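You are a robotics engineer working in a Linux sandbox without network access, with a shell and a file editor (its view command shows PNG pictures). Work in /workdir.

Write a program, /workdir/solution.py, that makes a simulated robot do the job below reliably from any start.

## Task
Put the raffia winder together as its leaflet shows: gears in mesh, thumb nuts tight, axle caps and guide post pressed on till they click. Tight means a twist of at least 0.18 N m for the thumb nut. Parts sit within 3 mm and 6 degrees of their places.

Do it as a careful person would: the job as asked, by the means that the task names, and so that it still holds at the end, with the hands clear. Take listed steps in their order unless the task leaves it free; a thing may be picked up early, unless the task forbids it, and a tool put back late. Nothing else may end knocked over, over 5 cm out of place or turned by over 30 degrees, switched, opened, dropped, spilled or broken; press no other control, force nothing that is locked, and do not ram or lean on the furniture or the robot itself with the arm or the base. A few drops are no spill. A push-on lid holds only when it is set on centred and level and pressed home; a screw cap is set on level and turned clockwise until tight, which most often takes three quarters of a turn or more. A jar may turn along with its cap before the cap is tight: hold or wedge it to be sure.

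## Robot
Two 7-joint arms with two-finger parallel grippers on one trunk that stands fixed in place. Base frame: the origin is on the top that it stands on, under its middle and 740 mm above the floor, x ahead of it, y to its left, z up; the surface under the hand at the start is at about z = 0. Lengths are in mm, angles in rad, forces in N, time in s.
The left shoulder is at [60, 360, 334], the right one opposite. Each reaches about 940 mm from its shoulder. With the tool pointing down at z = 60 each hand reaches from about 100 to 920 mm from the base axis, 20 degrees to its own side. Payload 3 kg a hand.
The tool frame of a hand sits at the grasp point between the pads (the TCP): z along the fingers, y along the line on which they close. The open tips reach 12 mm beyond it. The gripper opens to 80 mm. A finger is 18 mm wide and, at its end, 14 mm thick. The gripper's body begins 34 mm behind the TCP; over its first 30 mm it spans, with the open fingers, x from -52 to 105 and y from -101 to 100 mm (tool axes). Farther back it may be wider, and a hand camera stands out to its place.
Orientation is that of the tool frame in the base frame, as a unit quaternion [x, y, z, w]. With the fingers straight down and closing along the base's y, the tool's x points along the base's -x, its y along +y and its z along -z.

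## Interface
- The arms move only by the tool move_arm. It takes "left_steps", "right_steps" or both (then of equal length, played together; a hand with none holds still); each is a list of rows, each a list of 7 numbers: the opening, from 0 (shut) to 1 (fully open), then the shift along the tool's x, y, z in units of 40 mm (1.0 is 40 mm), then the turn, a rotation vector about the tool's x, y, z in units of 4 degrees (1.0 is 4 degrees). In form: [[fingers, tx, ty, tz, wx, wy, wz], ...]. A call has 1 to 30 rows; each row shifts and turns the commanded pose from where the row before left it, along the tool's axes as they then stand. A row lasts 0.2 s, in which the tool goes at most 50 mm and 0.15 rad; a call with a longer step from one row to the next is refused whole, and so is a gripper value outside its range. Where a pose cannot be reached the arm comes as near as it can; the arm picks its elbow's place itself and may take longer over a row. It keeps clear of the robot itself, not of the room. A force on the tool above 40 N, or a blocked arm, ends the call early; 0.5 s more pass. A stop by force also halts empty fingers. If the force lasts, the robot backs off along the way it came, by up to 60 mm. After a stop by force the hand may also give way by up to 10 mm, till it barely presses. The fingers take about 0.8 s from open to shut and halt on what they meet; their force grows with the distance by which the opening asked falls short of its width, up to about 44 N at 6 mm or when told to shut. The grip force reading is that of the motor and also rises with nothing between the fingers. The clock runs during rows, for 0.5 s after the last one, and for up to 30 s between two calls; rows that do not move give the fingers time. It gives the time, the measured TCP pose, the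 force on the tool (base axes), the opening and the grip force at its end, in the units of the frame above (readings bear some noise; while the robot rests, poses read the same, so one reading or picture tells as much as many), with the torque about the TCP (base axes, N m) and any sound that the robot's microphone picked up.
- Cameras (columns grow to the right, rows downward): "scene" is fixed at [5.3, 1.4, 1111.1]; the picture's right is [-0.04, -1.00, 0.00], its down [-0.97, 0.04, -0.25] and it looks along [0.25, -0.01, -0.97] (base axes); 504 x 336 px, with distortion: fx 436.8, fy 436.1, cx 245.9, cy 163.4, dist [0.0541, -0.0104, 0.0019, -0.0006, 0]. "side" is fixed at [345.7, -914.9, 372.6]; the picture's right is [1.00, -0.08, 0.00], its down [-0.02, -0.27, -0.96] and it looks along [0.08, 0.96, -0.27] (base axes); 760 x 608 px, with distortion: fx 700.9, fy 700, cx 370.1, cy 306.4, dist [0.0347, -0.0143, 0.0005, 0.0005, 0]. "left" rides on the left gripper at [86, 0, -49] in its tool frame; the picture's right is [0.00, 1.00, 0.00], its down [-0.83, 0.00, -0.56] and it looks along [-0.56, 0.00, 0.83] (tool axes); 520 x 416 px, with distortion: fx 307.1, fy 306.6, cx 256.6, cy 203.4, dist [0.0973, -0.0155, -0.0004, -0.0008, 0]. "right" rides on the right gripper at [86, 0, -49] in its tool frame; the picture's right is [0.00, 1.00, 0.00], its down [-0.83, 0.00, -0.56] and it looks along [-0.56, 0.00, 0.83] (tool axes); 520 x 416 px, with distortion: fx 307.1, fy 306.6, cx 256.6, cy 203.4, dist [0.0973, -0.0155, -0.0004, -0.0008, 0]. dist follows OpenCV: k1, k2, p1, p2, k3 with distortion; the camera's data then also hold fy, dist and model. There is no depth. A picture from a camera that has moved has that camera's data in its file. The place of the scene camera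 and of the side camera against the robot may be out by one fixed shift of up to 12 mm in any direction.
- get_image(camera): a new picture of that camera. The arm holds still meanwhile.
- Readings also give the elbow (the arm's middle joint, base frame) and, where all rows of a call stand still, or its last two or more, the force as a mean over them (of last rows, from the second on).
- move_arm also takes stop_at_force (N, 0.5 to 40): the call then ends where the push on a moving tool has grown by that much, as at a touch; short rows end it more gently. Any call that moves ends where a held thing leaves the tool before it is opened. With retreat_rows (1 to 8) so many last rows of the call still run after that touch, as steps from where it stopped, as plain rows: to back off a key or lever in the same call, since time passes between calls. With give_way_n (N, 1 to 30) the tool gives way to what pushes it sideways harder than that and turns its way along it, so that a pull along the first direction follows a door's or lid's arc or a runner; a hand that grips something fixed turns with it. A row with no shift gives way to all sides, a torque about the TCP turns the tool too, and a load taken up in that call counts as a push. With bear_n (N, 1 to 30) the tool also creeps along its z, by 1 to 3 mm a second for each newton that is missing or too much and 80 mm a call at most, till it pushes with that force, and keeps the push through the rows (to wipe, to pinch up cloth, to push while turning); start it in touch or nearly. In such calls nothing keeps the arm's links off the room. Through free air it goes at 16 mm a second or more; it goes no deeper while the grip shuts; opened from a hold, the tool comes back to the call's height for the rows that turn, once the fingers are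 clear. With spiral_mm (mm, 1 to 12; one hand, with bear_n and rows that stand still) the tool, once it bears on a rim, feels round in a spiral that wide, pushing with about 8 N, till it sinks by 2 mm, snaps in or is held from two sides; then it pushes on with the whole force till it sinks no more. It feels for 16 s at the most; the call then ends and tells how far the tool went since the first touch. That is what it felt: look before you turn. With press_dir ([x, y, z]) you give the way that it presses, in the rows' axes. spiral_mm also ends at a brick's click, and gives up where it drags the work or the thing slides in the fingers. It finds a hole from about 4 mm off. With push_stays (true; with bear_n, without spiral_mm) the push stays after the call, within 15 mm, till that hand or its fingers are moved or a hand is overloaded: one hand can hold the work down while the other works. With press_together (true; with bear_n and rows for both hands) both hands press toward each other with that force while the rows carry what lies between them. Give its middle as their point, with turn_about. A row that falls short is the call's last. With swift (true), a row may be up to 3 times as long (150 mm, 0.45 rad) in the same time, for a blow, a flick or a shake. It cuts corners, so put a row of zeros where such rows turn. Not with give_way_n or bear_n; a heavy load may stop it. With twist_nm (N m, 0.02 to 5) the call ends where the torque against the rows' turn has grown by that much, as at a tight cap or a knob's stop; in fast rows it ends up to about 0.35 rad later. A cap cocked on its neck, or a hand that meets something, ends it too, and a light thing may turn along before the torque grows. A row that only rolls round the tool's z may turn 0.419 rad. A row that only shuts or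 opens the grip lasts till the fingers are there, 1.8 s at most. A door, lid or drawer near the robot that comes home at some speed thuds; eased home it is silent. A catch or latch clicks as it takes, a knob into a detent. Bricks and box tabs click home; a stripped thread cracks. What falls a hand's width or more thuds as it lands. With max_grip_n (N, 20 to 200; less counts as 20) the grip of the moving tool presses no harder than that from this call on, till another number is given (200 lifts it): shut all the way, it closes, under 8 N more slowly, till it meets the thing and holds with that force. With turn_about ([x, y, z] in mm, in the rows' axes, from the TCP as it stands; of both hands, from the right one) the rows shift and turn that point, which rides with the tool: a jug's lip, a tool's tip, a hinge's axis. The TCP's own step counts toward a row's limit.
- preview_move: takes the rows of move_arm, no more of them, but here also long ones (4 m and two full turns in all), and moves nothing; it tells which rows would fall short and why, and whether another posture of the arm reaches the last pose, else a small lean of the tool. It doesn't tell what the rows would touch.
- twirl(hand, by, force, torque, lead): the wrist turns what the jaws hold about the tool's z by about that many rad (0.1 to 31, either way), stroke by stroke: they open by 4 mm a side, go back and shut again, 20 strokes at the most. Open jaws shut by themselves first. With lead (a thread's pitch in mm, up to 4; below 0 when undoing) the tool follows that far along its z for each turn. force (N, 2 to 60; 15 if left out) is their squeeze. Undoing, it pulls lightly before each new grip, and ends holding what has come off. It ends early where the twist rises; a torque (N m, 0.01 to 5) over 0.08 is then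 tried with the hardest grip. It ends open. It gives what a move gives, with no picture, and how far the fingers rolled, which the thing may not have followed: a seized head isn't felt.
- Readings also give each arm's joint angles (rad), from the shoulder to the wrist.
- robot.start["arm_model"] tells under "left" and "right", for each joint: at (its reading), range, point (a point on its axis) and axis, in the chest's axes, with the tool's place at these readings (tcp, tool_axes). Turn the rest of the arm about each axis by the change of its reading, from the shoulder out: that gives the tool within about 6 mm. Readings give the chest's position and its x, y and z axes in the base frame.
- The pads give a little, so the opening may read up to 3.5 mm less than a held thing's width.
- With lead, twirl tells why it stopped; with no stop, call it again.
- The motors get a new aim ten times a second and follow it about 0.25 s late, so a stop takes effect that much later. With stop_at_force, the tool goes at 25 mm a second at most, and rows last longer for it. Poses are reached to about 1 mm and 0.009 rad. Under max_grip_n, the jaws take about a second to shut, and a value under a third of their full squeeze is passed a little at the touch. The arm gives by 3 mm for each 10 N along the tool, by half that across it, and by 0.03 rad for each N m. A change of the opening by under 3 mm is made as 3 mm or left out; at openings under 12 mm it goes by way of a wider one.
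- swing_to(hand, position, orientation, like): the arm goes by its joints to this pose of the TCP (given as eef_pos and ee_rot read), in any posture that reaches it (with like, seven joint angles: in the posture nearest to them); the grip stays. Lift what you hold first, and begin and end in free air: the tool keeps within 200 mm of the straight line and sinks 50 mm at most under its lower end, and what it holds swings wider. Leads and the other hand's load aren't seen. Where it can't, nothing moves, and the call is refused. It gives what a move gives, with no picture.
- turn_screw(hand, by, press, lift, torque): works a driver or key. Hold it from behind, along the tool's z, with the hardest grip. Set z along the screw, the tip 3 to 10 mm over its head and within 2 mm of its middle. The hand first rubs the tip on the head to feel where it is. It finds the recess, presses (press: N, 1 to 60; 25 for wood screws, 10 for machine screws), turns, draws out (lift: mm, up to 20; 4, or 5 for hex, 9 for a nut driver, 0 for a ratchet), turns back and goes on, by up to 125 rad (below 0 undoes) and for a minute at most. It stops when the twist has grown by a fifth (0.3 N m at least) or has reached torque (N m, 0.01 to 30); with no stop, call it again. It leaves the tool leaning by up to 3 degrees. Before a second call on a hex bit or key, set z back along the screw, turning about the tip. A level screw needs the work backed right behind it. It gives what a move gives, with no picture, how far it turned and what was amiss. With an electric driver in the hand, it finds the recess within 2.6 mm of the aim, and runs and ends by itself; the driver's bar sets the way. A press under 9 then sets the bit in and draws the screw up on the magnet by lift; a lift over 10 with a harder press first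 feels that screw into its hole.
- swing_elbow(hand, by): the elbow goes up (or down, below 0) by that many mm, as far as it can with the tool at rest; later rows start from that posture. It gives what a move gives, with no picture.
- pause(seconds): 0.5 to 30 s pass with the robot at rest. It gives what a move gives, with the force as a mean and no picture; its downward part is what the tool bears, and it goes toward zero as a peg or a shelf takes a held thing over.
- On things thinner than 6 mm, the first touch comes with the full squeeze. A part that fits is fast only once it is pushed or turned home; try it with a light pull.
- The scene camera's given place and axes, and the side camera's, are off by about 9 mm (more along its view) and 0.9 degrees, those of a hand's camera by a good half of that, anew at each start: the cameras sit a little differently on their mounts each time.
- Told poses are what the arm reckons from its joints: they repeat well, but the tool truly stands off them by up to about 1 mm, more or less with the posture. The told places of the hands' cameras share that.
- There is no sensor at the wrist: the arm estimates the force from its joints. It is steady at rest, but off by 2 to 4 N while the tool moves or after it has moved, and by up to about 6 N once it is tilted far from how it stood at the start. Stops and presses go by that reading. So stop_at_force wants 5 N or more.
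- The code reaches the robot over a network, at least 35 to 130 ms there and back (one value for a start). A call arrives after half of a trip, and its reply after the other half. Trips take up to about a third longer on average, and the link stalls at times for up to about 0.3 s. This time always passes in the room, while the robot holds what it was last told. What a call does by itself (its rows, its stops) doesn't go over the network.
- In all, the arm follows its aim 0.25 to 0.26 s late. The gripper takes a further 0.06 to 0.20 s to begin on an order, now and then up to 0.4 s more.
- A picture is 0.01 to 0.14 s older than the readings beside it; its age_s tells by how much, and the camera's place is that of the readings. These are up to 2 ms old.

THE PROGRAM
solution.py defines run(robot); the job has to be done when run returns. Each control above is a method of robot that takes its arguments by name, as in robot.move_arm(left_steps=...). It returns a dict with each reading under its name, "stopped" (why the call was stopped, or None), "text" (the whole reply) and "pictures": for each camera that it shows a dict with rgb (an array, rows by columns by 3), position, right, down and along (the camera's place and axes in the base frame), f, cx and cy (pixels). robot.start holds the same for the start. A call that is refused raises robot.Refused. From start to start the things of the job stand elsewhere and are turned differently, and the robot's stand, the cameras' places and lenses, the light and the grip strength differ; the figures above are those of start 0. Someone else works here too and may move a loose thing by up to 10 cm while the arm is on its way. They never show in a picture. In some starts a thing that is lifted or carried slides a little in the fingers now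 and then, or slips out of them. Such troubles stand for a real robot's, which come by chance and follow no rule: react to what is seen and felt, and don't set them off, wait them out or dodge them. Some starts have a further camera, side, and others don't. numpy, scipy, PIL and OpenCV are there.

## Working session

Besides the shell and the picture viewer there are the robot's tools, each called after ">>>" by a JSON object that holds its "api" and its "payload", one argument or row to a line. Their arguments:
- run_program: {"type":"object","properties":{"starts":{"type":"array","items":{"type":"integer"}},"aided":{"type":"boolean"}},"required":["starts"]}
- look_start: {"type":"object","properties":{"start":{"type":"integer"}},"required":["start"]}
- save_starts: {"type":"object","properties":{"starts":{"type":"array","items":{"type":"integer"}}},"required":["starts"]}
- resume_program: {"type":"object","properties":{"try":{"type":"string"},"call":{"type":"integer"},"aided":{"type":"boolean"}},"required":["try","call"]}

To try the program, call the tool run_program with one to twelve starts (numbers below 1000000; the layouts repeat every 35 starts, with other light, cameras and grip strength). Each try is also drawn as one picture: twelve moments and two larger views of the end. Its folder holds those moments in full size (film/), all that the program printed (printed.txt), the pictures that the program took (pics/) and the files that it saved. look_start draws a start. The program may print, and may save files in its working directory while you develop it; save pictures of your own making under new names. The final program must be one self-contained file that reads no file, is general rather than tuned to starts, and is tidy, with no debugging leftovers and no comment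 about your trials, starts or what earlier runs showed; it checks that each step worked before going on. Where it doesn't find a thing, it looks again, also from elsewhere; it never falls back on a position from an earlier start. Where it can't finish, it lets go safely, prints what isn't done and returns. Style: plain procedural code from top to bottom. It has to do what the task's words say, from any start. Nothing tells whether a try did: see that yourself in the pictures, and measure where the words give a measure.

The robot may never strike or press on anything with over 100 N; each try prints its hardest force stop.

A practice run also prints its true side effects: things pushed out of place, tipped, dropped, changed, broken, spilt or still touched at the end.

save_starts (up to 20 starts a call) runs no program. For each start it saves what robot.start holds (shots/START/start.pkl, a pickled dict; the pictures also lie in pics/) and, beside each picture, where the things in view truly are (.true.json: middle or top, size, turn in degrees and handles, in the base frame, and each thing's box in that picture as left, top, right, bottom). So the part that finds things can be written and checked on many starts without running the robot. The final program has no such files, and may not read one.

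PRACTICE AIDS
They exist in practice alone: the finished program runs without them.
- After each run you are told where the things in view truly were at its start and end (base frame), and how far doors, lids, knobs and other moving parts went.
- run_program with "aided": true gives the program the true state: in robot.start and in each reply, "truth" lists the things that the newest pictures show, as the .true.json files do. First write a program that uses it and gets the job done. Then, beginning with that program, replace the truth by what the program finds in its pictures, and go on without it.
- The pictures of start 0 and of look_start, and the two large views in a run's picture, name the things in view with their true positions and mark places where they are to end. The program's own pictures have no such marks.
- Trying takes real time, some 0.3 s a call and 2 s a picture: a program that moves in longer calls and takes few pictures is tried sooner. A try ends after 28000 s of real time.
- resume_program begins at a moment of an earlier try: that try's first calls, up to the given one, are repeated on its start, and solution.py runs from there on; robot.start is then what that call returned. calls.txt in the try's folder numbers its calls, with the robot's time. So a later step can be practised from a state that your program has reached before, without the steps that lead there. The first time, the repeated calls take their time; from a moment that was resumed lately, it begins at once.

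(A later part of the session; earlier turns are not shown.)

```bash
cd /workdir; cat src/a_head.py src/b_vision.py
```

```text
"""Puts the raffia winder together in the order of its leaflet.

The base is found in the scene picture, and each hand camera is calibrated on it. The hand cameras
then find the loose parts by their outlines and colours. Every part is looked at again before it is
gripped, in the fingers before it is fitted, and in its place afterwards.

Lengths are in mm and angles in degrees. A pose is a pair of a position and a rotation matrix. The
kit's frame lies on the table under the middle of the base, x toward the leaflet, y along the base.
"""
import functools
import itertools

import cv2
import numpy as np
from scipy.spatial.distance import cdist
from scipy.spatial.transform import Rotation

# ---------------------------------------------------------------------------------------- the kit

WOODEN_PIN, POST_HOLE, NEAR_STUD, TALL_AXLE, SHORT_AXLE, MEDIUM_AXLE, FAR_STUD = 148, 98, 52, -2, -41, -95, -158
PINS = {WOODEN_PIN: (5.4, 78), NEAR_STUD: (2.9, 63), TALL_AXLE: (4, 138), SHORT_AXLE: (4, 45),
        MEDIUM_AXLE: (4, 83), FAR_STUD: (2.9, 63)}  # place along the base: radius, top
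GUARD_REST, POST_STAND, WALL = (115, 0, 12), (100, 190, 0), (390, 0, 0)
HOMES = {'guard': GUARD_REST, 'post': POST_STAND}

# rounds: (x, y, bottom, top, radius); blocks: (bottom, top, half length, half width);
# rings: (x, y, z, radius), edges that hide nothing; sideways: rings that show only when the part lies;
# socket: (z, half side) of a square hole;
# teeth: their number; period: the smallest turn after which the thing looks the same;
# hold: (width, height of the fingertips) for the grip; lies: the tilts at which it may rest after a fall.
SHAPES = {
    'base': dict(blocks=[(0, 18, 42, 185)], rounds=[(0, y, 18, top - 3, r) for y, (r, top) in PINS.items()],
                 rings=[(0, POST_HOLE, 18, 5)] + [(x, y, 18.3, 3.5) for x in (-32, 32) for y in (-176, 176)]),
    'wall': dict(blocks=[(0, 700, 1, 1000)]),
    'stand': dict(blocks=[(0, 16, 20, 20)]),
    'rest': dict(blocks=[(0, 12, 26, 5)]),
    'tie': dict(blocks=[(0, 4, 5, 75)]),
    'mast': dict(rounds=[(0, 0, 0, 85, 50)] + [(-0.2 * z, 0, 104 + z, 144 + z, 20) for z in range(0, 480, 40)],
                 blocks=[(84, 104, 76, 28)]),
    'pedestal': dict(rounds=[(0, 0, 0, 140, 72), (0, 0, 140, 640, 62), (-50, 0, 0, 90, 90)]),
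    'guard': dict(blocks=[(0, 5, 22, 120)], period=360, hold=(44, 1),
                  rings=[(0, 105, 5, 3.2), (0, 51, 5, 11.5), (0, -42, 5, 11.5), (0, -105, 5, 3.2)]),
    'post': dict(rounds=[(0, 0, 18, 72, 7.9), (0, 0, 73, 76.3, 10.7), (0, 0, 90.5, 93.5, 11), (0, 0, 3, 18, 4.3)],
                 hold=(22, 76)),
    'large gear': dict(teeth=20, rounds=[(0, 0, 9.4, 24.4, 10.3)], blocks=[(24.4, 37.8, 7.05, 7.05)],
                       rings=[(0, 0, 39.7, 4.1), (0, 0, 0, 4.2)], period=90, hold=(20.6, 14), lies=(131, 180)),
    'middle gear': dict(teeth=16, rounds=[(0, 0, 9.4, 16.8, 10.4)], rings=[(0, 0, 16.8, 4.2), (0, 0, 0, 4.2)],
                        period=22.5, hold=(20.6, 10.9), lies=(180,)),
    'small gear': dict(teeth=10, rounds=[(0, 0, 9.4, 24.4, 10.3)], blocks=[(24.4, 37.8, 7.05, 7.05)],
                       rings=[(0, 0, 39.7, 4.1), (0, 0, 0, 4.2)], period=180, hold=(20.6, 14), lies=(109,)),
    'wheel': dict(rounds=[(0, 0, 0, 9.8, 35.9), (27.1, 0, 9.8, 38, 6.7)], socket=(9.8, 7.23),
                  period=360, hold=(72, 2), lies=(-153,)),
    'flange': dict(rounds=[(0, 0, 0, 4, 27.9), (0, 0, 4, 15.9, 10.8)], rings=[(0, 0, z, 4.35) for z in (0, 15.9)],
                   hold=(21.6, 6), lies=(180,)),
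    'spool': dict(rounds=[(0, 0, 5, 45, 25.2)], rings=[(0, 0, 49, 22.4), (0, 0, 49.8, 7.2), (0, 0, 0, 7.2)],
                  hold=(51, 30), lies=(90,)),
    'reel': dict(rounds=[(0, 0, 0, 4.6, 28), (0, 0, 4.6, 50.2, 14)], rings=[(0, 0, 52.5, 12.2), (0, 0, 52.5, 4.3)],
                 hold=(28, 44), lies=(107, 180)),
    'core': dict(rounds=[(0, 0, 0, 47.5, 17.75)], rings=[(0, 0, z, 14.4) for z in (0, 47.5)], hold=(36, 38),
                 lies=(90,)),
    'pillar': dict(rounds=[(0, 0, 0, 27.9, 8.9)], rings=[(0, 0, z, 3.35) for z in (0, 27.9)], hold=(18, 12),
                   lies=(90,)),
    'cap': dict(rounds=[(0, 0, 0, 15.7, 9.1)], rings=[(0, 0, 0, 4)], sideways=[(0, 0, 12, 9.1), (0, 0, 19, 4.5)],
                hold=(18.2, 2.5), lies=(90, 150, 180)),
    'bush': dict(rounds=[(0, 0, 0, 9.3, 9.3)], rings=[(0, 0, z, 4.25) for z in (0, 9.3)], hold=(18.6, 1.7),
                 lies=(90,)),
    'nut': dict(rounds=[(0, 0, 4, 13.6, 12.6), (0, 0, 0, 4, 6.8)], rings=[(0, 0, z, 3.1) for z in (0, 13.6)],
                hold=(25.5, 2), lies=(90, 180)),
}
LOOSE = {'large gear': 1, 'middle gear': 1, 'small gear': 1, 'wheel': 1, 'flange': 1, 'spool': 1, 'reel': 1,
         'core': 1, 'pillar': 2, 'cap': 2, 'bush': 3, 'nut': 2}
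# Hue and least saturation against the table's colour; the grey parts have limits of lightness instead.
HUES = {'large gear': (-2, 0.3), 'cap': (-2, 0.3), 'flange': (-45, 0.3), 'post': (-51, 0.15), 'core': (-63, 0.08),
        'bush': (-78, 0.3), 'middle gear': (-85, 0.3), 'spool': (-119, 0.3), 'wheel': (-145, 0.3),
        'small gear': (122, 0.3)}
GREYS = {'pillar': (-3, -0.2), 'nut': (-0.7, 3), 'reel': (-0.6, 3)}
SOFT, PRESSED, EITHER_WAY_UP = ('core', 'spool'), ('cap', 'post'), ('bush', 'pillar', 'core', 'spool')
FLAT_TOPS = {'base': 18, 'guard': 5, 'large gear': 9.4, 'wheel': 9.8}
POST_HOLDS = (83, 11), (57, 7.9), (29, 7.9)  # where the fallen post can be held, and its radius there
TIGHT = 0.3  # N m, the twist that a thumb nut is given
DOUBTFUL, SURE = 0.4, 0.5  # scores of a sighting
CELL = 1.25  # of a map of the table
LEAFLET_SLOPE = np.array([0.48, 0, 0.877])

# -------------------------------------------------------------------------------------- the robot

HANDS = ('left', 'right')
SIDE = {'left': 1, 'right': -1}
SHOULDER = {hand: np.array([60, 360.0 * SIDE[hand], 334]) for hand in HANDS}
CAMERA_PLACE, CAMERA_LOOK = np.array([86, 0, -49.0]), np.array([-0.56, 0, 0.83])
SPANS = 215, 705  # least and greatest distance of the wrist from the shoulder
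WRIST_MIDDLE, WRIST_RANGE = -45, 150  # the left tool's yaw from its bearing; the right one is mirrored
UP = np.array([0, 0, 1.0])
TIPS = 12.3
PALM_ROOM = 28  # how far a pin may stand up between the fingers, from the TCP
ALL_TILTS = (-28, -15, 0, 12, 25, 35, 45, 53)
END_TILTS = (-28, -20, 0, 25, 45, 55, 62, 70)  # for leaving a fallen part
ONLY_SLID = 12  # a part that lies farther off the fingers' middle is not lifted
GOOD_PLAN = 6

# Boxes in the tool frame, (x from, x to, y from, y to, front end in z); all reach back to the wrist.
# The fingers' y counts from the pad's face.
FINGER_BOXES = np.array([[-9, 9, 0, 15, TIPS], [-10, 10, 8, 17, -3], [-10, 10, 8, 20, -6], [-11, 11, 8, 25, -11],
                         [-11, 11, 8, 30, -18]])
# The ends of the edges that a finger shows to the hand's camera.
FINGER_EDGES = [((8.3, 1.5, 10), (8.5, 13.3, 10.1)), ((8.8, 9.3, 9), (8.9, 9.3, -4.5)),
                ((8.8, 14.3, 7.5), (8.8, 14.3, -4.5)), ((7.5, 7.9, -5.9), (-7.5, 7.9, -5.9)),
                ((-8.7, 1, -5.4), (-8.7, 7.5, -5.5)), ((-8.7, 0, 0.5), (-8.7, 0, -4.5))]
BODY_BOXES = np.array([[-21, 21, -94, 94, -34], [-21, 21, -102, 102, -44], [-53, -21, -17, 17, -45],
                       [21, 40, -6, 6, -83], [40, 56, -6, 6, -77], [56, 72, -6, 6, -70], [72, 108, -15, 15, -44],
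                       [-26, 26, -102, 102, -90], [-45, 45, -45, 45, -100], [-70, 70, -70, 70, -125]], float)

state = {}


class Trouble(Exception):
    """A step cannot be finished."""


class Slip(Trouble):
    """A part has left the fingers."""


# --------------------------------------------------------------------------------------- geometry

def unit(v):
    return v / np.maximum(np.linalg.norm(v, axis=-1, keepdims=True), 1e-9)


def wrap(angle, period=360):
    return (angle + period / 2) % period - period / 2


def turn(x=0, y=0, z=0):
    """The rotation matrix of a rotation vector."""
    return cv2.Rodrigues(np.radians([x, y, z]).astype(float))[0]


def turn_vector(rotation):
    return np.degrees(Rotation.from_matrix(rotation).as_rotvec())


def yaw_of(rotation):
    return np.degrees(np.arctan2(rotation[1, 0] - rotation[0, 1], rotation[0, 0] + rotation[1, 1]))


def placed(pose, points):
    return np.asarray(points, float) @ pose[1].T + pose[0]


def local(pose, points):
    return (np.asarray(points, float) - pose[0]) @ pose[1]


def compose(outer, inner):
    return placed(outer, inner[0]), outer[1] @ inner[1]


def inverse(pose):
    return -pose[0] @ pose[1], pose[1].T


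def upright(position, yaw=0):
    return np.array(position, float), turn(z=yaw)


def shifted(pose, shift):
    return pose[0] + shift, pose[1]


def mesh(*axes):
    """All combinations of the values along the axes, one to a row."""
    return np.stack(np.meshgrid(*axes, indexing='ij'), -1).reshape(-1, len(axes)).astype(float)


def ring(x, y, z, radius, count=28):
    """Points on a level circle, and the directions of the circle there."""
    angles = (np.arange(count) + 0.5) * 2 * np.pi / count
    out = np.stack([np.cos(angles), np.sin(angles), 0 * angles], 1)
    return [x, y, z] + radius * out, np.cross(UP, out)


def line(start, end, count):
    start, end = np.array(start, float), np.array(end, float)
    share = (np.arange(count)[:, None] + 0.5) / count
    return start + share * (end - start), np.tile(unit(end - start), (count, 1))


def rectangle(z, half_x, half_y):
    corners = [(half_x, half_y, z), (-half_x, half_y, z), (-half_x, -half_y, z), (half_x, -half_y, z)]
    counts = [int(4 + half / 5) for half in (half_x, half_y, half_x, half_y)]
    return [line(corners[i], corners[(i + 1) % 4], counts[i]) for i in range(4)]


def join(pieces):
    return np.vstack([piece[0] for piece in pieces]), np.vstack([piece[1] for piece in pieces])


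def tooth_outline(teeth, z):
    pitch = 1.5 * teeth
    flank = [(pitch - 3.6, 2.3), (pitch, 2.2), (pitch + 2.7, 0.96)]
    tooth = [(r, -half / r) for r, half in flank] + [(r, half / r) for r, half in flank[::-1]]
    corners = np.array([[r * np.cos(a + k * 2 * np.pi / teeth), r * np.sin(a + k * 2 * np.pi / teeth), z]
                        for k in range(teeth) for r, a in tooth])
    following = np.roll(corners, -1, 0)
    return (corners + following) / 2, unit(following - corners)


def solids(kind, teeth_by=2.7):
    """The cylinders of a thing; a gear's disc reaches that far beyond its pitch circle."""
    shape = SHAPES[kind]
    disc = [(0, 0, 0, 9.4, 1.5 * shape['teeth'] + teeth_by)] if 'teeth' in shape else []
    return disc + shape.get('rounds', [])


@functools.cache
def radius_of(kind):
    return max([np.hypot(x, y) + r for x, y, _, _, r in solids(kind)]
               + [np.hypot(*block[2:]) for block in SHAPES[kind].get('blocks', [])])


@functools.cache
def height_of(kind):
    shape = SHAPES[kind]
    return max([solid[3] for solid in solids(kind)] + [mark[2] for mark in shape.get('rings', []) + shape.get('sideways', [])]
               + [block[1] for block in shape.get('blocks', [])])


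def middle_of(kind, pose):
    return placed(pose, [0, 0, height_of(kind) / 2])


def half_length(kind, pose):
    """The way from a part's middle to its end."""
    return pose[1][:, 1] * SHAPES[kind]['blocks'][0][3] if kind == 'guard' else pose[1][:, 2] * height_of(kind) / 2


def bottom_of(kind, pose):
    """The height of a part's lowest point."""
    up = pose[1][2]
    ends = [up @ [x, y, z] - r * np.hypot(*up[:2]) for x, y, *span, r in solids(kind) for z in span]
    ends += [up[2] * z - np.abs(up[:2]) @ block[2:] for block in SHAPES[kind].get('blocks', []) for z in block[:2]]
    return pose[0][2] + min(0, up[2] * height_of(kind), *ends)


def lean_of(kind, pose):
    """By how much a part would have to be turned to stand the right way up."""
    rise = abs(pose[1][2, 2]) if kind in EITHER_WAY_UP else pose[1][2, 2]
    return np.degrees(np.arccos(np.clip(rise, -1, 1)))


def resting(kind, place, axes):
    """The pose of a part that is turned so and lies on a level surface, its middle over the place."""
    pose = place - axes[:, 2] * height_of(kind) / 2, axes
    return shifted(pose, UP * (place[2] - bottom_of(kind, pose)))


def beside(kind, pose, points):
    """How far the points lie beside a thing, seen from above."""
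    if kind in ('base', 'guard'):
        beyond = np.abs(local(pose, points)[..., :2]) - SHAPES[kind]['blocks'][0][2:]
        return np.linalg.norm(np.maximum(beyond, 0), axis=-1)
    reach = np.hypot(radius_of(kind), np.hypot(*pose[1][2, :2]) * height_of(kind) / 2)
    return np.maximum(np.linalg.norm((points - middle_of(kind, pose))[..., :2], axis=-1) - reach, 0)


def behind_box(points, eye, low, high):
    """Which points a box hides from the eye."""
    ray = eye - points
    ray[np.abs(ray) < 1e-9] = 1e-9
    a, b = (low - points) / ray, (high - points) / ray
    return np.maximum(np.minimum(a, b).max(1), 0) < np.minimum(np.maximum(a, b).min(1), 1)


def behind_shape(kind, points, eye, grow=-0.3):
    """Which points a thing hides from the eye, all in the thing's own frame."""
    hidden = np.zeros(len(points), bool)
    ray = eye - points
    rise = np.where(np.abs(ray[:, 2]) < 1e-9, 1e-9, ray[:, 2])
    for x, y, bottom, top, radius in solids(kind, 2.7 if grow > 0 else -3.6):
        a, b = (bottom - grow - points[:, 2]) / rise, (top - 0.3 - points[:, 2]) / rise
        enter, leave = np.maximum(np.minimum(a, b), 0), np.minimum(np.maximum(a, b), 1)
        out = points[:, :2] - [x, y]
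        nearest = np.clip(-(out * ray[:, :2]).sum(1) / ((ray[:, :2] ** 2).sum(1) + 1e-9), enter, leave)
        hidden |= (enter < leave) & (np.hypot(*(out + nearest[:, None] * ray[:, :2]).T) < radius + grow)
    for bottom, top, half_x, half_y in SHAPES[kind].get('blocks', []):
        hidden |= behind_box(points, eye, np.array([-half_x, -half_y, bottom]) - grow,
                             np.array([half_x + grow, half_y + grow, top - 0.3]))
    return hidden


def stripes(kind, eye):
    """Points on the round sides that face the eye. The shading there runs along the axis."""
    _, _, bottom, top, radius = solids(kind)[0]
    angles = np.arctan2(eye[1], eye[0]) + np.linspace(-0.9, 0.9, 9)
    feet = radius * np.stack([np.cos(angles), np.sin(angles), 0 * angles], 1)
    return join([line(foot + (bottom + 1.5) * UP, foot + (top - 1.5) * UP, 3) for foot in feet])


def outline(kind, eye, lying=False):
    """Points and directions of the edges that a thing shows to the eye, in its own frame."""
    if kind == 'leaflet':
        rows = [line(s * LEAFLET_SLOPE + [0, -200, 3], s * LEAFLET_SLOPE + [0, 200, 3], 30) for s in (0, 98, 186, 303)]
        columns = [line([0, y, 3], 270 * LEAFLET_SLOPE + [0, y, 3], 20) for y in (-207.5, -40, 119, 207.5)]
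        return join(rows + columns)
    shape = SHAPES[kind]
    pieces = [ring(*mark, 16) for mark in shape.get('rings', []) + shape.get('sideways', []) * lying]
    for x, y, bottom, top, radius in shape.get('rounds', []):
< truncated lines 309-311 >
...oward = eye[:2] - [x, y]
        spread = np.arccos(min(radius / max(np.linalg.norm(toward), 1e-9), 1))
        for angle in np.arctan2(toward[1], toward[0]) + np.array([-spread, spread]):
            foot = [x + radius * np.cos(angle), y + radius * np.sin(angle)]
            pieces.append(line([*foot, bottom], [*foot, top], int(min(1 + (top - bottom) / 3, 10))))
    for bottom, top, half_x, half_y in shape.get('blocks', []):
        pieces += rectangle(top, half_x, half_y)
    if 'socket' in shape:
        pieces += rectangle(*shape['socket'], shape['socket'][1])
    if 'teeth' in shape:
        for z, facing in ((9.4, eye[2] > 9.4), (0, eye[2] < 0)):
            points, directions = tooth_outline(shape['teeth'], z)
            shown = facing | ((np.cross(directions, UP) * unit((eye - points) * [1, 1, 0])).sum(1) > 0.6)
            pieces.append((points[shown], directions[shown]))
    points, directions = join(pieces)
    end_on = np.abs((directions * unit(eye - points))[:, :2].sum(1)) > 0.85
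    shown = ~behind_shape(kind, points, eye) & ~end_on
    return points[shown], directions[shown]


# --------------------------------------------------------------------------------------- pictures

def make_view(picture, tool=None, opening=80):
    """A picture with its camera's data, its edges, and the hand that took it."""
    rgb = picture['rgb'].astype(np.float32)
    tones = cv2.GaussianBlur(16 * np.sqrt(rgb + 8), (0, 0), 0.7)
    logs = np.log(cv2.GaussianBlur(rgb, (0, 0), 1.0) + 6)
    tints = np.dstack([logs[..., 0] - logs[..., 1], logs[..., 2] - logs[..., 1], logs.mean(2)])
    tints -= np.median(tints[(np.hypot(tints[..., 0], tints[..., 1]) < 0.35) & (tints[..., 2] > 4)], 0)
    axes = Rotation.from_matrix(np.array([picture['right'], picture['down'], picture['along']]).T).as_matrix()
    told = np.array(picture['position'], float), axes
    lens = picture['f'], picture.get('fy', picture['f']), picture['cx'], picture['cy'], *picture['dist']
    return dict(tones=tones, grain=cv2.GaussianBlur(grain(tones), (0, 0), 1.0), tints=tints, told=told, camera=told,
                lens=lens, tool=tool, opening=opening)


def grain(tones):
    """The direction of the edges at each pixel, as a doubled angle whose length tells how distinct it is."""
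    across, down = (cv2.Sobel(tones, cv2.CV_32F, *order, scale=1 / 8) for order in ((1, 0), (0, 1)))
    a, b, c = (across * across).mean(2), (down * down).mean(2), (across * down).mean(2)
    return np.dstack([a - b, 2 * c]) / (a + b + 4)[..., None]


def corrected(view, fix):
    """The view with its camera shifted and turned on its mount."""
    return dict(view, camera=compose(view['told'], (fix[:3], turn(*fix[3:6]))))


def project(view, points):
    seen = local(view['camera'], points)
    f, fy, cx, cy, k1, k2, p1, p2, k3 = view['lens']
    depth = np.maximum(seen[..., 2], 1e-3)
    x, y = np.clip(seen[..., 0] / depth, -1.3, 1.3), np.clip(seen[..., 1] / depth, -1.3, 1.3)
    r2 = x * x + y * y
    bulge = 1 + r2 * (k1 + r2 * (k2 + r2 * k3))
    return np.stack([f * (x * bulge + 2 * p1 * x * y + p2 * (r2 + 2 * x * x)) + cx,
                     fy * (y * bulge + p1 * (r2 + 2 * y * y) + 2 * p2 * x * y) + cy], -1)


def sample(image, pixels, mode=cv2.INTER_LINEAR):
    """The image's values at a table of pixels."""
    values = cv2.remap(image, pixels.astype(np.float32), None, mode, borderMode=cv2.BORDER_REPLICATE)
    return values.reshape(*pixels.shape[:2], -1)


def in_frame(view, pixels, margin=3):
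    size = np.array(view['tones'].shape[1::-1])
    return ((pixels > margin) & (pixels < size - 1 - margin)).all(-1)


def in_sight(view, points, others=(), margin=1):
    """Which points lie in the picture, hidden neither by the fingers nor by the other things."""
    eye = view['camera'][0]
    shown = in_frame(view, project(view, points))
    if view['tool']:
        for mirror in ([1, 1, 1], [1, -1, 1]):
            pad = [0, view['opening'] / 2, 0]
            seen, origin = (local(view['tool'], p) * mirror - pad for p in (points, eye))
            for x0, x1, y0, y1, front in FINGER_BOXES:
                shown &= ~behind_box(seen, origin, np.array([x0, y0, -40]) - margin, np.array([x1, y1, front]) + margin)
    for other in others:
        seen, origin = local(other['pose'], points), local(other['pose'], eye)
        if other['kind'] == 'leaflet':
            slab = upright([0, 0, 0])[0], turn(y=np.degrees(np.arcsin(LEAFLET_SLOPE[0])))
            shown &= ~behind_box(local(slab, seen), local(slab, origin), [-5, -215, 0], [30, 215, 310])
        else:
            shown &= ~behind_shape(other['kind'], seen, origin, margin)
    return shown


def edges_in(view, kind, pose, others=(), shading=False):
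    """The edges of a thing that the view should show, in its own frame, and their share of all its edges."""
    eye, lying = local(pose, view['camera'][0]), bool(kind in LOOSE and abs(pose[1][2, 2]) < 0.95)
    points, directions = outline(kind, eye, lying)
    if shading and lying and np.hypot(*eye[:2]) > 0.6 * abs(eye[2]):
        points, directions = join([(points, directions), stripes(kind, eye)])
    shown = in_sight(view, placed(pose, points), others)
    return points[shown], directions[shown], shown.mean()


def edge_match(view, points, directions):
    """For rows of points: how well the picture's edges run along the given directions, up to 1."""
    pixels = project(view, points)
    along = unit(project(view, points + 0.2 * directions) - pixels)
    found = sample(view['grain'], pixels)
    match = found[..., 0] * (along[..., 1] ** 2 - along[..., 0] ** 2) - 2 * found[..., 1] * along.prod(-1)
    return (match * in_frame(view, pixels)).mean(-1)


def edge_gaps(view, points, directions, reach):
    """For each point: its pixel, the normal there, how far along it the picture's edge lies, and a weight."""
    pixels = project(view, points)
    along = unit(project(view, points + 0.2 * directions) - pixels)
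    normals = along[:, ::-1] * [1, -1]
    steps = np.arange(-reach - 1, reach + 1.01, 0.5)
    cuts = pixels[:, None] + steps[:, None] * normals[:, None]
    profile = sum(sample(view['tones'], cuts + k * along[:, None], cv2.INTER_CUBIC) for k in (-1, 0, 1)) / 3
    slope = np.sqrt(((profile[:, 2:] - profile[:, :-2]) ** 2).mean(2))
    steps, before, middle, after = steps[2:-2], slope[:, :-2], slope[:, 1:-1], slope[:, 2:]
    peaks = (middle >= after) & (middle > before)
    best = np.argmax(peaks * np.sqrt(middle) * np.exp(-(steps / reach) ** 2), 1)
    a, b, c = (values[np.arange(len(points)), best] for values in (before, middle, after))
    gaps = steps[best] + 0.25 * np.clip((a - c) / np.minimum(a - 2 * b + c, -1e-6), -1, 1)
    return pixels, normals, gaps, 4 * peaks.any(1) * b * b / (b * b + 16) / (1 + (gaps / (0.35 * reach)) ** 2)


def nudged(pose, change, frame=np.eye(3)):
    """The pose shifted and turned in place, along and about the axes of the frame."""
    return pose[0] + frame @ change[:3], turn(*(frame @ change[3:])) @ pose[1]


def search_pose(views, kind, pose, shifts, yaws=(0,), others=()):
    """The best of the shifted and turned poses, with its match."""
    best = pose, -1
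    for yaw in yaws:
        trial = pose[0], pose[1] @ turn(z=yaw)
        total, weight = np.zeros(len(shifts)), 1e-9
        for view in views:
            points, directions, share = edges_in(view, kind, trial, others, shading=True)
            if len(points) >= 8:
                total += share * edge_match(view, placed(trial, points) + shifts[:, None], directions @ trial[1].T)
                weight += share
        if total.max() / weight > best[1]:
            best = shifted(trial, shifts[total.argmax()]), total.max() / weight
    return best


def fit_pose(views, kind, pose, freedom, others=(), frame=np.eye(3), reaches=(3, 2.5, 2, 2)):
    """Draws a thing's outline onto the edges in the views; freedom tells how far it may shift and turn."""
    change, stiffness = np.zeros(6), 1 / np.maximum(freedom, 1e-3) ** 2
    for reach in reaches:
        normal, pull = np.diag(stiffness), -stiffness * change
        trial = nudged(pose, change, frame)
        for view in views:
            points, directions, _ = edges_in(view, kind, trial, others)
            if len(points) < 8:
                continue
            pixels, normals, gaps, weights = edge_gaps(view, placed(trial, points), directions @ trial[1].T, reach)
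            slopes = np.stack([((project(view, placed(nudged(trial, step, frame), points)) - pixels) * normals).sum(1)
                               for step in 0.01 * np.eye(6)], 1) / 0.01
            normal += slopes.T @ (slopes * weights[:, None])
            pull += slopes.T @ (weights * gaps)
        change += np.linalg.solve(normal, pull)
    return search_pose(views, kind, nudged(pose, change, frame), np.zeros((1, 3)), others=others)


def flatten(view, image, xs, ys, z):
    """The image as it lies on a level plane, rows along x and columns along y, and where it is known."""
    pixels = project(view, mesh(xs, ys, [z]).reshape(len(xs), len(ys), 3))
    return sample(image, pixels), in_frame(view, pixels)


# ------------------------------------------------------------- the base, the cameras, the leaflet

def woodiness(view):
    warmth = view['tints'][..., 0] - view['tints'][..., 1]
    return np.clip((warmth - np.percentile(warmth, 25) - 0.3) / 0.3, 0, 1).astype(np.float32)


def find_base(views, middle, reach, yaws, cell=4):
    """The pose and match of the wooden bar of the base's size that stands out best."""
    steps = np.arange(-reach - 220, reach + 221, cell)
    xs, ys = middle[0] + steps, middle[1] + steps
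    flats = [flatten(view, woodiness(view), xs, ys, 12) for view in views]
    wood = sum(flat[..., 0] * known for flat, known in flats) / np.maximum(sum(known for _, known in flats), 1)
    offsets = mesh(*[np.arange(-220, 221, cell)] * 2, [0])
    best = None, -1
    for yaw in yaws:
        beyond = (np.abs(offsets @ turn(z=yaw))[:, :2] - [43, 186]).max(1)
        bar, border = np.clip(0.5 - beyond / cell, 0, 1), np.clip(0.5 - (np.abs(beyond - 12) - 12) / cell, 0, 1)
        pattern = (bar / bar.sum() - border / border.sum()).reshape(int(len(offsets) ** 0.5), -1)
        match = cv2.matchTemplate(wood.astype(np.float32), pattern.astype(np.float32), cv2.TM_CCORR)
        if match.max() > best[1]:
            row, column = np.unravel_index(match.argmax(), match.shape)
            best = upright([xs[row] + 220, ys[column] + 220, 0], yaw), match.max()
    return best


def softened(view, blur):
    return dict(view, grain=cv2.GaussianBlur(view['grain'], (0, 0), blur))


def on_fingers(view, lines):
    """Points and directions along the given lines of both fingers, in the base frame."""
    points, directions = join([line(*ends, 8) for ends in lines])
    points = points + [0, view['opening'] / 2, 0]
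    points, directions = join([(points, directions), (points * [1, -1, 1], directions * [1, -1, 1])])
    return placed(view['tool'], points), directions @ view['tool'][1].T


def camera_shift(views):
    """Roughly how far a hand's camera is shifted on its mount, by the edges, dark pads and light backs of the fingers."""
    view = softened(dict(views[0], grain=np.mean([view['grain'] for view in views], 0)), 1.5)
    light = np.mean([view['tints'][..., 2] for view in views], 0)
    points, directions = on_fingers(view, FINGER_EDGES)
    pad, back = (on_fingers(view, [((8.8, y, 8), (8.8, y, 0))])[0] for y in (7, 11.8))
    layers, matches = [mesh(range(-18, 19), range(-18, 19), [depth]) for depth in range(-24, 25)], []
    for shifts in layers:
        shifts = (shifts @ view['told'][1].T)[:, None]
        contrast = sample(light, project(view, back - shifts)) - sample(light, project(view, pad - shifts))
        matches.append(edge_match(view, points - shifts, directions) + np.clip(contrast, -0.5, 0.5).mean((1, 2)))
    return np.vstack(layers)[np.argmax(matches)]


def calibrate(views, kit):
    """How a hand's camera sits on its mount and where that hand finds the kit, with the outline's match."""
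    spread = np.array([6, 6, 9, 0.6, 0.6, 0.6, 8, 8, 2])
    values = np.append(camera_shift(views), np.zeros(6))
    kit, _ = search_pose([softened(corrected(view, values), 2) for view in views], 'base', kit,
                         mesh(range(-24, 25, 2), range(-24, 25, 2), [0]), np.arange(-4, 4.1, 0.5))

    def kit_at(guess):
        return nudged(kit, np.array([guess[6], guess[7], 0, 0, 0, guess[8]]))

    def equations(view, points_at, directions, reach, shown):
        pixels, normals, gaps, weights = edge_gaps(corrected(view, values), points_at(values), directions, reach)
        slopes = np.stack([((project(corrected(view, guess), points_at(guess)) - pixels) * normals).sum(1)
                           for guess in values + 0.01 * np.eye(9)], 1) / 0.01
        return slopes.T @ (slopes * (weights * shown)[:, None]), slopes.T @ (weights * shown * gaps)

    for reach in (6, 6, 5, 4, 3, 3, 2, 2):
        normal, pull, pose = np.diag(1 / spread ** 2), -values / spread ** 2, kit_at(values)
        for view in views:
            seen = corrected(view, values)
            eye = local(pose, seen['camera'][0])
            guard = outline('guard', eye - GUARD_REST)
            points, directions = join([outline('base', eye), (guard[0] + GUARD_REST, guard[1])])
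            own, own_pull = equations(view, lambda guess: placed(kit_at(guess), points), directions @ pose[1].T,
                                      reach, in_sight(seen, placed(pose, points), margin=3))
            points, directions = on_fingers(view, FINGER_EDGES)
            fingers, fingers_pull = equations(view, lambda guess: points, directions, reach,
                                              in_frame(view, project(seen, points)) / len(views))
            # Each view's told pose has a small error of its own, which is eliminated here.
            share = own[:, :6] @ np.linalg.inv(own[:6, :6] + np.diag(1 / np.repeat([0.5, 0.08], 3) ** 2))
            normal += own - share @ own[:6] + fingers
            pull += own_pull - share @ own_pull[:6] + fingers_pull
        values += np.linalg.solve(normal, pull)
    match = search_pose([corrected(view, values) for view in views], 'base', kit_at(values), np.zeros((1, 3)))[1]
    return values[:6], kit_at(values), match


def find_leaflet(views, kit):
    """The pose of the leaflet behind the base, by its edges and the lines between its pictures."""
    pose = compose(kit, upright([170, 0, 0]))
    blurred = [softened(view, 1.5) for view in views]
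    pose, _ = search_pose(blurred, 'leaflet', pose, mesh(range(-36, 40, 3), range(-75, 76, 3), [0]) @ kit[1].T,
                          np.arange(-6, 6.1, 1))
    pose, _ = search_pose(views, 'leaflet', pose, mesh(range(-3, 4), range(-3, 4), [0]), np.arange(-1, 1.1, 0.25))
    return shifted(pose, kit[1][:, 0] * max(0, GUARD_REST[0] + 43 - local(kit, pose[0])[0]))
```

```bash
cd /workdir; cat src/c_detect.py
```

```text
# -------------------------------------------------------------------------------- the loose parts

def likeness(kind, tints):
    """How much each colour is that of the part, from 0 to 1."""
    saturation = np.hypot(tints[..., 0], tints[..., 1])
    if kind in GREYS:
        darkest, lightest = GREYS[kind]
        within = np.minimum(tints[..., 2] - darkest, lightest - tints[..., 2])
        return np.clip(3 - saturation / 0.12, 0, 1) * np.clip(0.5 + within / 0.2, 0, 1)
    hue, least = HUES[kind]
    off = np.abs(wrap(np.degrees(np.arctan2(tints[..., 1], tints[..., 0])) - hue))
    pale = np.clip(3.5 - saturation / 0.14, 0, 1) if kind == 'core' else 1
    return np.clip(2 * saturation / least - 1, 0, 1) * np.clip(2 - off / (12 + 1.2 / least), 0, 1) * pale


def colour_match(view, kind, pose, others):
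    _, _, bottom, top, radius = solids(kind, -3.6)[0]
    points = np.vstack([ring(0, 0, z, r)[0] for z, r in
                        ((top, radius - 1.8), ((bottom + top) / 2, radius), (bottom, radius - 1.8))])
    points = placed(pose, points[~behind_shape(kind, points, local(pose, view['camera'][0]))])
    points = points[in_sight(view, points, others)]
    return likeness(kind, sample(view['tints'], project(view, points)[None])).mean() if len(points) else 0


def table_map(view):
    """The view laid flat on the table: the places of its cells, their edges and colours, and which it shows."""
    eye, axes = view['camera']
    corners = mesh([-0.85, 0.85], [-0.68, 0.68], [1]) @ axes.T
    corners = eye + corners * eye[2] / np.maximum(-corners[:, 2:], 0.6)
    xs, ys = (np.arange(corners[:, i].min(), corners[:, i].max(), CELL) for i in (0, 1))
    tones, known = flatten(view, view['tones'], xs, ys, 0)
    return dict(places=mesh(xs, ys, [0]).reshape(len(xs), len(ys), 3), edges=grain(tones) * known[..., None],
                tints=flatten(view, view['tints'], xs, ys, 0)[0], known=known)


def peaks_of(response, table, least):
    """The places of the table at which a response peaks, the strongest first."""
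    peaks = (response == cv2.dilate(response, np.ones((11, 11)))) & (response > least)
    return table['places'][peaks][np.argsort(-response[peaks])]


def on_ray(eye, point, height):
    """The point at a height that the eye sees in the direction of the given one."""
    return eye + (point - eye) * (eye[2] - height) / (eye[2] - point[2])


def standing_hints(view, table, kind):
    """Poses at which the view shows a circle or a patch of colour that could be the top of a standing part."""
    eye, (_, _, _, top, radius) = view['camera'][0], solids(kind, -2)[0]
    scale = eye[2] / (eye[2] - top)
    if not 1 < scale < 2.5:
        return []
    size = int((radius + 8) * scale / CELL)
    dx, dy = np.mgrid[-size:size + 1, -size:size + 1] * CELL / scale
    out, angle = np.hypot(dx, dy), np.arctan2(dx, dy)
    face = ((out < radius) & (out > 0.8 * radius - 3)).astype(np.float32)
    colour = (likeness(kind, table['tints']) * table['known']).astype(np.float32)
    if 'teeth' in SHAPES[kind]:
        around = ((out > radius + 5) & (out < radius + 8)).astype(np.float32)
        response = cv2.filter2D(colour, -1, face / face.sum() - around / around.sum())
    else:
        radii = [radius] + [mark[3] for mark in SHAPES[kind].get('rings', []) if mark[2] == top]
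        rims = sum(np.exp(-((out - r) * scale / CELL) ** 2) for r in radii)
        response = sum(cv2.filter2D(table['edges'][..., i], -1, rims / rims.sum() * wave(2 * angle))
                       for i, wave in enumerate((np.cos, np.sin)))
        response = response * np.minimum(0.3 + cv2.filter2D(colour, -1, face / face.sum()), 1)
    return [upright(on_ray(eye, place, top) * [1, 1, 0]) for place in peaks_of(response, table, 0.25)[:LOOSE[kind] + 5]]


def level_at(place, things):
    """The height of the table at a place, or of the flat thing that covers it there."""
    return max([0] + [thing['pose'][0][2] + FLAT_TOPS[thing['kind']] for thing in things
                      if thing['kind'] in FLAT_TOPS and not beside(thing['kind'], thing['pose'], place)])


def fallen_hints(view, table, kind, others):
    """Poses, on the table or on a flat thing, at which the view shows a spot of a part's size and colour."""
    size = max(radius_of(kind), height_of(kind) / 2) / CELL
    colour = likeness(kind, table['tints']) * table['known']
    spots = np.dstack([colour, np.linalg.norm(table['edges'], axis=2)]).astype(np.float32)
    inner, outer = (cv2.GaussianBlur(spots, (0, 0), size * spread) for spread in (0.7, 1.8))
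    levels = {0} | {thing['pose'][0][2] + FLAT_TOPS[thing['kind']] for thing in others if thing['kind'] in FLAT_TOPS}
    for peak in peaks_of((inner - outer).sum(2) * inner.prod(2) ** 0.5, table, 0.02):
        for level in levels:
            place = on_ray(view['camera'][0], peak, level + height_of(kind) / 2)
            if level_at(place, others) == level:
                yield upright([*place[:2], level])


def yaw_trials(kind):
    if 'period' not in SHAPES[kind]:
        return [0]
    return np.arange(0, SHAPES[kind]['period'], 90 / SHAPES[kind].get('teeth', 12))


def score_of(view, kind, pose, others):
    """How sure a view makes a part's pose, from 0 to about 0.8.

    Where any attitude is possible, the edges have to be crisp as well, which those of shadows are not.
    """
    points, directions, share = edges_in(view, kind, pose, others)
    match = search_pose([view], kind, pose, np.zeros((1, 3)), others=others)[1]
    if kind in state['fallen'] and len(points):
        match = match / 2 + edge_gaps(view, placed(pose, points), directions @ pose[1].T, 2)[3].mean() / 8
    colour = 1 if kind == 'guard' else colour_match(view, kind, pose, others)
    bonus = 0.1 + 1.2 / SHAPES[kind]['teeth'] if 'teeth' in SHAPES[kind] else 0
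    return (match + bonus) * min(1, 0.25 + 1.25 * colour) * min(1, share / 0.8)


def best_fit(view, kind, poses, others, reach):
    """A part's best pose near one of the given ones, and its score."""
    steps = np.linspace(-reach, reach, 7 if np.linalg.norm(view['camera'][0] - poses[0][0]) > 65 * reach else 13)
    pose, _ = max((search_pose([view], kind, pose, mesh(steps, steps, [0]), others=others) for pose in poses),
                  key=lambda found: found[1])
    pose, _ = fit_pose([view], kind, pose, np.array([3, 3, 0.2, 0, 0, 5 * (len(poses) > 1)]), others)
    return pose, score_of(view, kind, pose, others)


def examine(view, kind, pose, others):
    """A part's best pose near the given one, and its score.

    Once a part of its kind has fallen, all attitudes are tried; the one that accounts for most edges counts.
    """
    if kind not in state['fallen']:
        return best_fit(view, kind, [(pose[0], pose[1] @ turn(z=yaw)) for yaw in yaw_trials(kind)], others, 4)
    level, found = bottom_of(kind, pose), []
    for tilt in (0, *SHAPES[kind]['lies']):
        height = middle_of(kind, resting(kind, level * UP, turn(y=tilt)))[2]
        place = np.append(on_ray(view['camera'][0], middle_of(kind, pose), height)[:2], level)
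        for yaws in np.arange(0, 360, 10).reshape(4, -1) if tilt % 180 else [yaw_trials(kind)]:
            poses = [resting(kind, place, turn(z=yaw) @ turn(y=tilt)) for yaw in yaws]
            found.append(best_fit(view, kind, poses, others, 3 + radius_of(kind) / 3))
    return max(found, key=lambda fit: (fit[1] - 0.3) * len(edges_in(view, kind, fit[0], others, True)[0]) ** 0.65)


def explained(thing, other):
    """Whether the other thing takes up this thing's room, hid its middle when it was seen, or was taken for it."""
    kind, pose = thing['kind'], thing['pose']
    middle = placed(pose, [[0, 0, solids(kind)[0][3] - 1]]) if lean_of(kind, pose) < 10 else middle_of(kind, pose)[None]
    if other['kind'] in LOOSE and beside(other['kind'], other['pose'], middle)[0] < radius_of(kind) - 7 \
            and abs(bottom_of(other['kind'], other['pose']) - bottom_of(kind, pose)) < 8:
        return True
    if other['kind'] == kind:
        middle += 60 * unit(middle - thing['eye'])
    return other['kind'] != 'leaflet' and behind_shape(other['kind'], local(other['pose'], middle),
                                                       local(other['pose'], thing['eye']), 2)[0]


def merit(thing):
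    """Ranks rival sightings: clear, large and near ones come first."""
    return thing['score'] + radius_of(thing['kind']) / 60 - np.linalg.norm(thing['eye'] - thing['pose'][0]) / 1500


def without_rivals(things):
    kept = []
    for thing in sorted(things, key=merit, reverse=True):
        if not any(explained(thing, other) for other in kept):
            kept.append(thing)
    return kept


def sightings(view, kinds, others):
    """The parts of these kinds that a view may show, apart from the other things."""
    table, found = table_map(view), []
    for kind in kinds:
        poses = standing_hints(view, table, kind)
        if kind in state['fallen']:
            poses += fallen_hints(view, table, kind, others)
        things = (dict(kind=kind, pose=pose, eye=view['camera'][0]) for pose in poses)
        things = (thing for thing in things if colour_match(view, kind, thing['pose'], others) > 0.25
                  and not any(explained(thing, other) for other in others))
        for thing in itertools.islice(things, 24):
            thing['pose'], thing['score'] = examine(view, kind, thing['pose'], others)
            found += [thing] * bool(thing['score'] > DOUBTFUL)
    return found


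def long_hints(view, kind, near):
    """Rough poses of the fallen guard or post round a place. The post needs a wooden shaft and a grey head."""
    blurred, shifts = softened(view, 2), mesh(range(-140, 141, 4), range(-140, 141, 4), [0])
    for level, yaws in itertools.product((5, 45), np.arange(0, 360, 4).reshape(10, -1)):
        found = []
        for yaw in yaws:
            pose, likely = resting(kind, near + level * UP, turn(z=yaw) @ turn(y=90 * (kind == 'post'))), shifts
            if kind == 'post':
                tints = sample(view['tints'], project(view, placed(pose, mesh([0], [0], [30, 60, 88])) + shifts[:, None]))
                colours = likeness('post', tints[:, :2]).mean(1) * likeness('reel', tints[:, 2])
                likely = shifts[colours >= min(0.5, colours.max())]
            found.append(search_pose([blurred], kind, pose, likely))
        yield max(found, key=lambda fit: fit[1])[0]


def find_long(views, kind, poses, others):
    """The best pose, level or not, and score that several views give the guard or post near one of the poses."""
    freedom, reaches, found = np.array([9, 9, 25, 12, 12, 3]), (9, 9, 7, 7, 5, 5, 4, 3, 2, 2), []
    blurred = [softened(view, 1) for view in views]
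    for pose in poses:
        pose, _ = fit_pose(views[:1], kind, pose, freedom, reaches=reaches)
        middle = middle_of(kind, pose)
        ray = unit(middle - views[0]['camera'][0])
        pitches = np.outer(range(-15, 16, 5), unit(np.cross(ray, half_length(kind, pose))))
        trials = [compose((middle, turn(*pitch)), shifted(pose, -middle)) for pitch in pitches]
        pose, _ = max((search_pose(blurred, kind, trial, np.outer(range(-30, 31), ray)) for trial in trials),
                      key=lambda fit: fit[1])
        pose, _ = fit_pose(views, kind, pose, freedom, others, reaches=reaches[4:])
        found.append((pose, np.median([score_of(view, kind, pose, others) for view in views])))
    return max(found, key=lambda fit: fit[1])


def fixtures(kit, leaflet):
    """The things that stand still: the kit's base and holders, the leaflet, and the robot's feet."""
    things = [('base', kit), ('stand', compose(kit, upright(POST_STAND))), ('leaflet', leaflet),
              ('wall', compose(kit, upright(WALL))), ('mast', upright([0, 0, 0]))]
    things += [('rest' if y else 'tie', compose(kit, upright([GUARD_REST[0], y, 0]))) for y in (-80, 0, 80)]
    things += [('pedestal', upright([*SHOULDER[hand][:2], 0], 0)) for hand in HANDS]
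    return [dict(kind=kind, pose=pose) for kind, pose in things]
```

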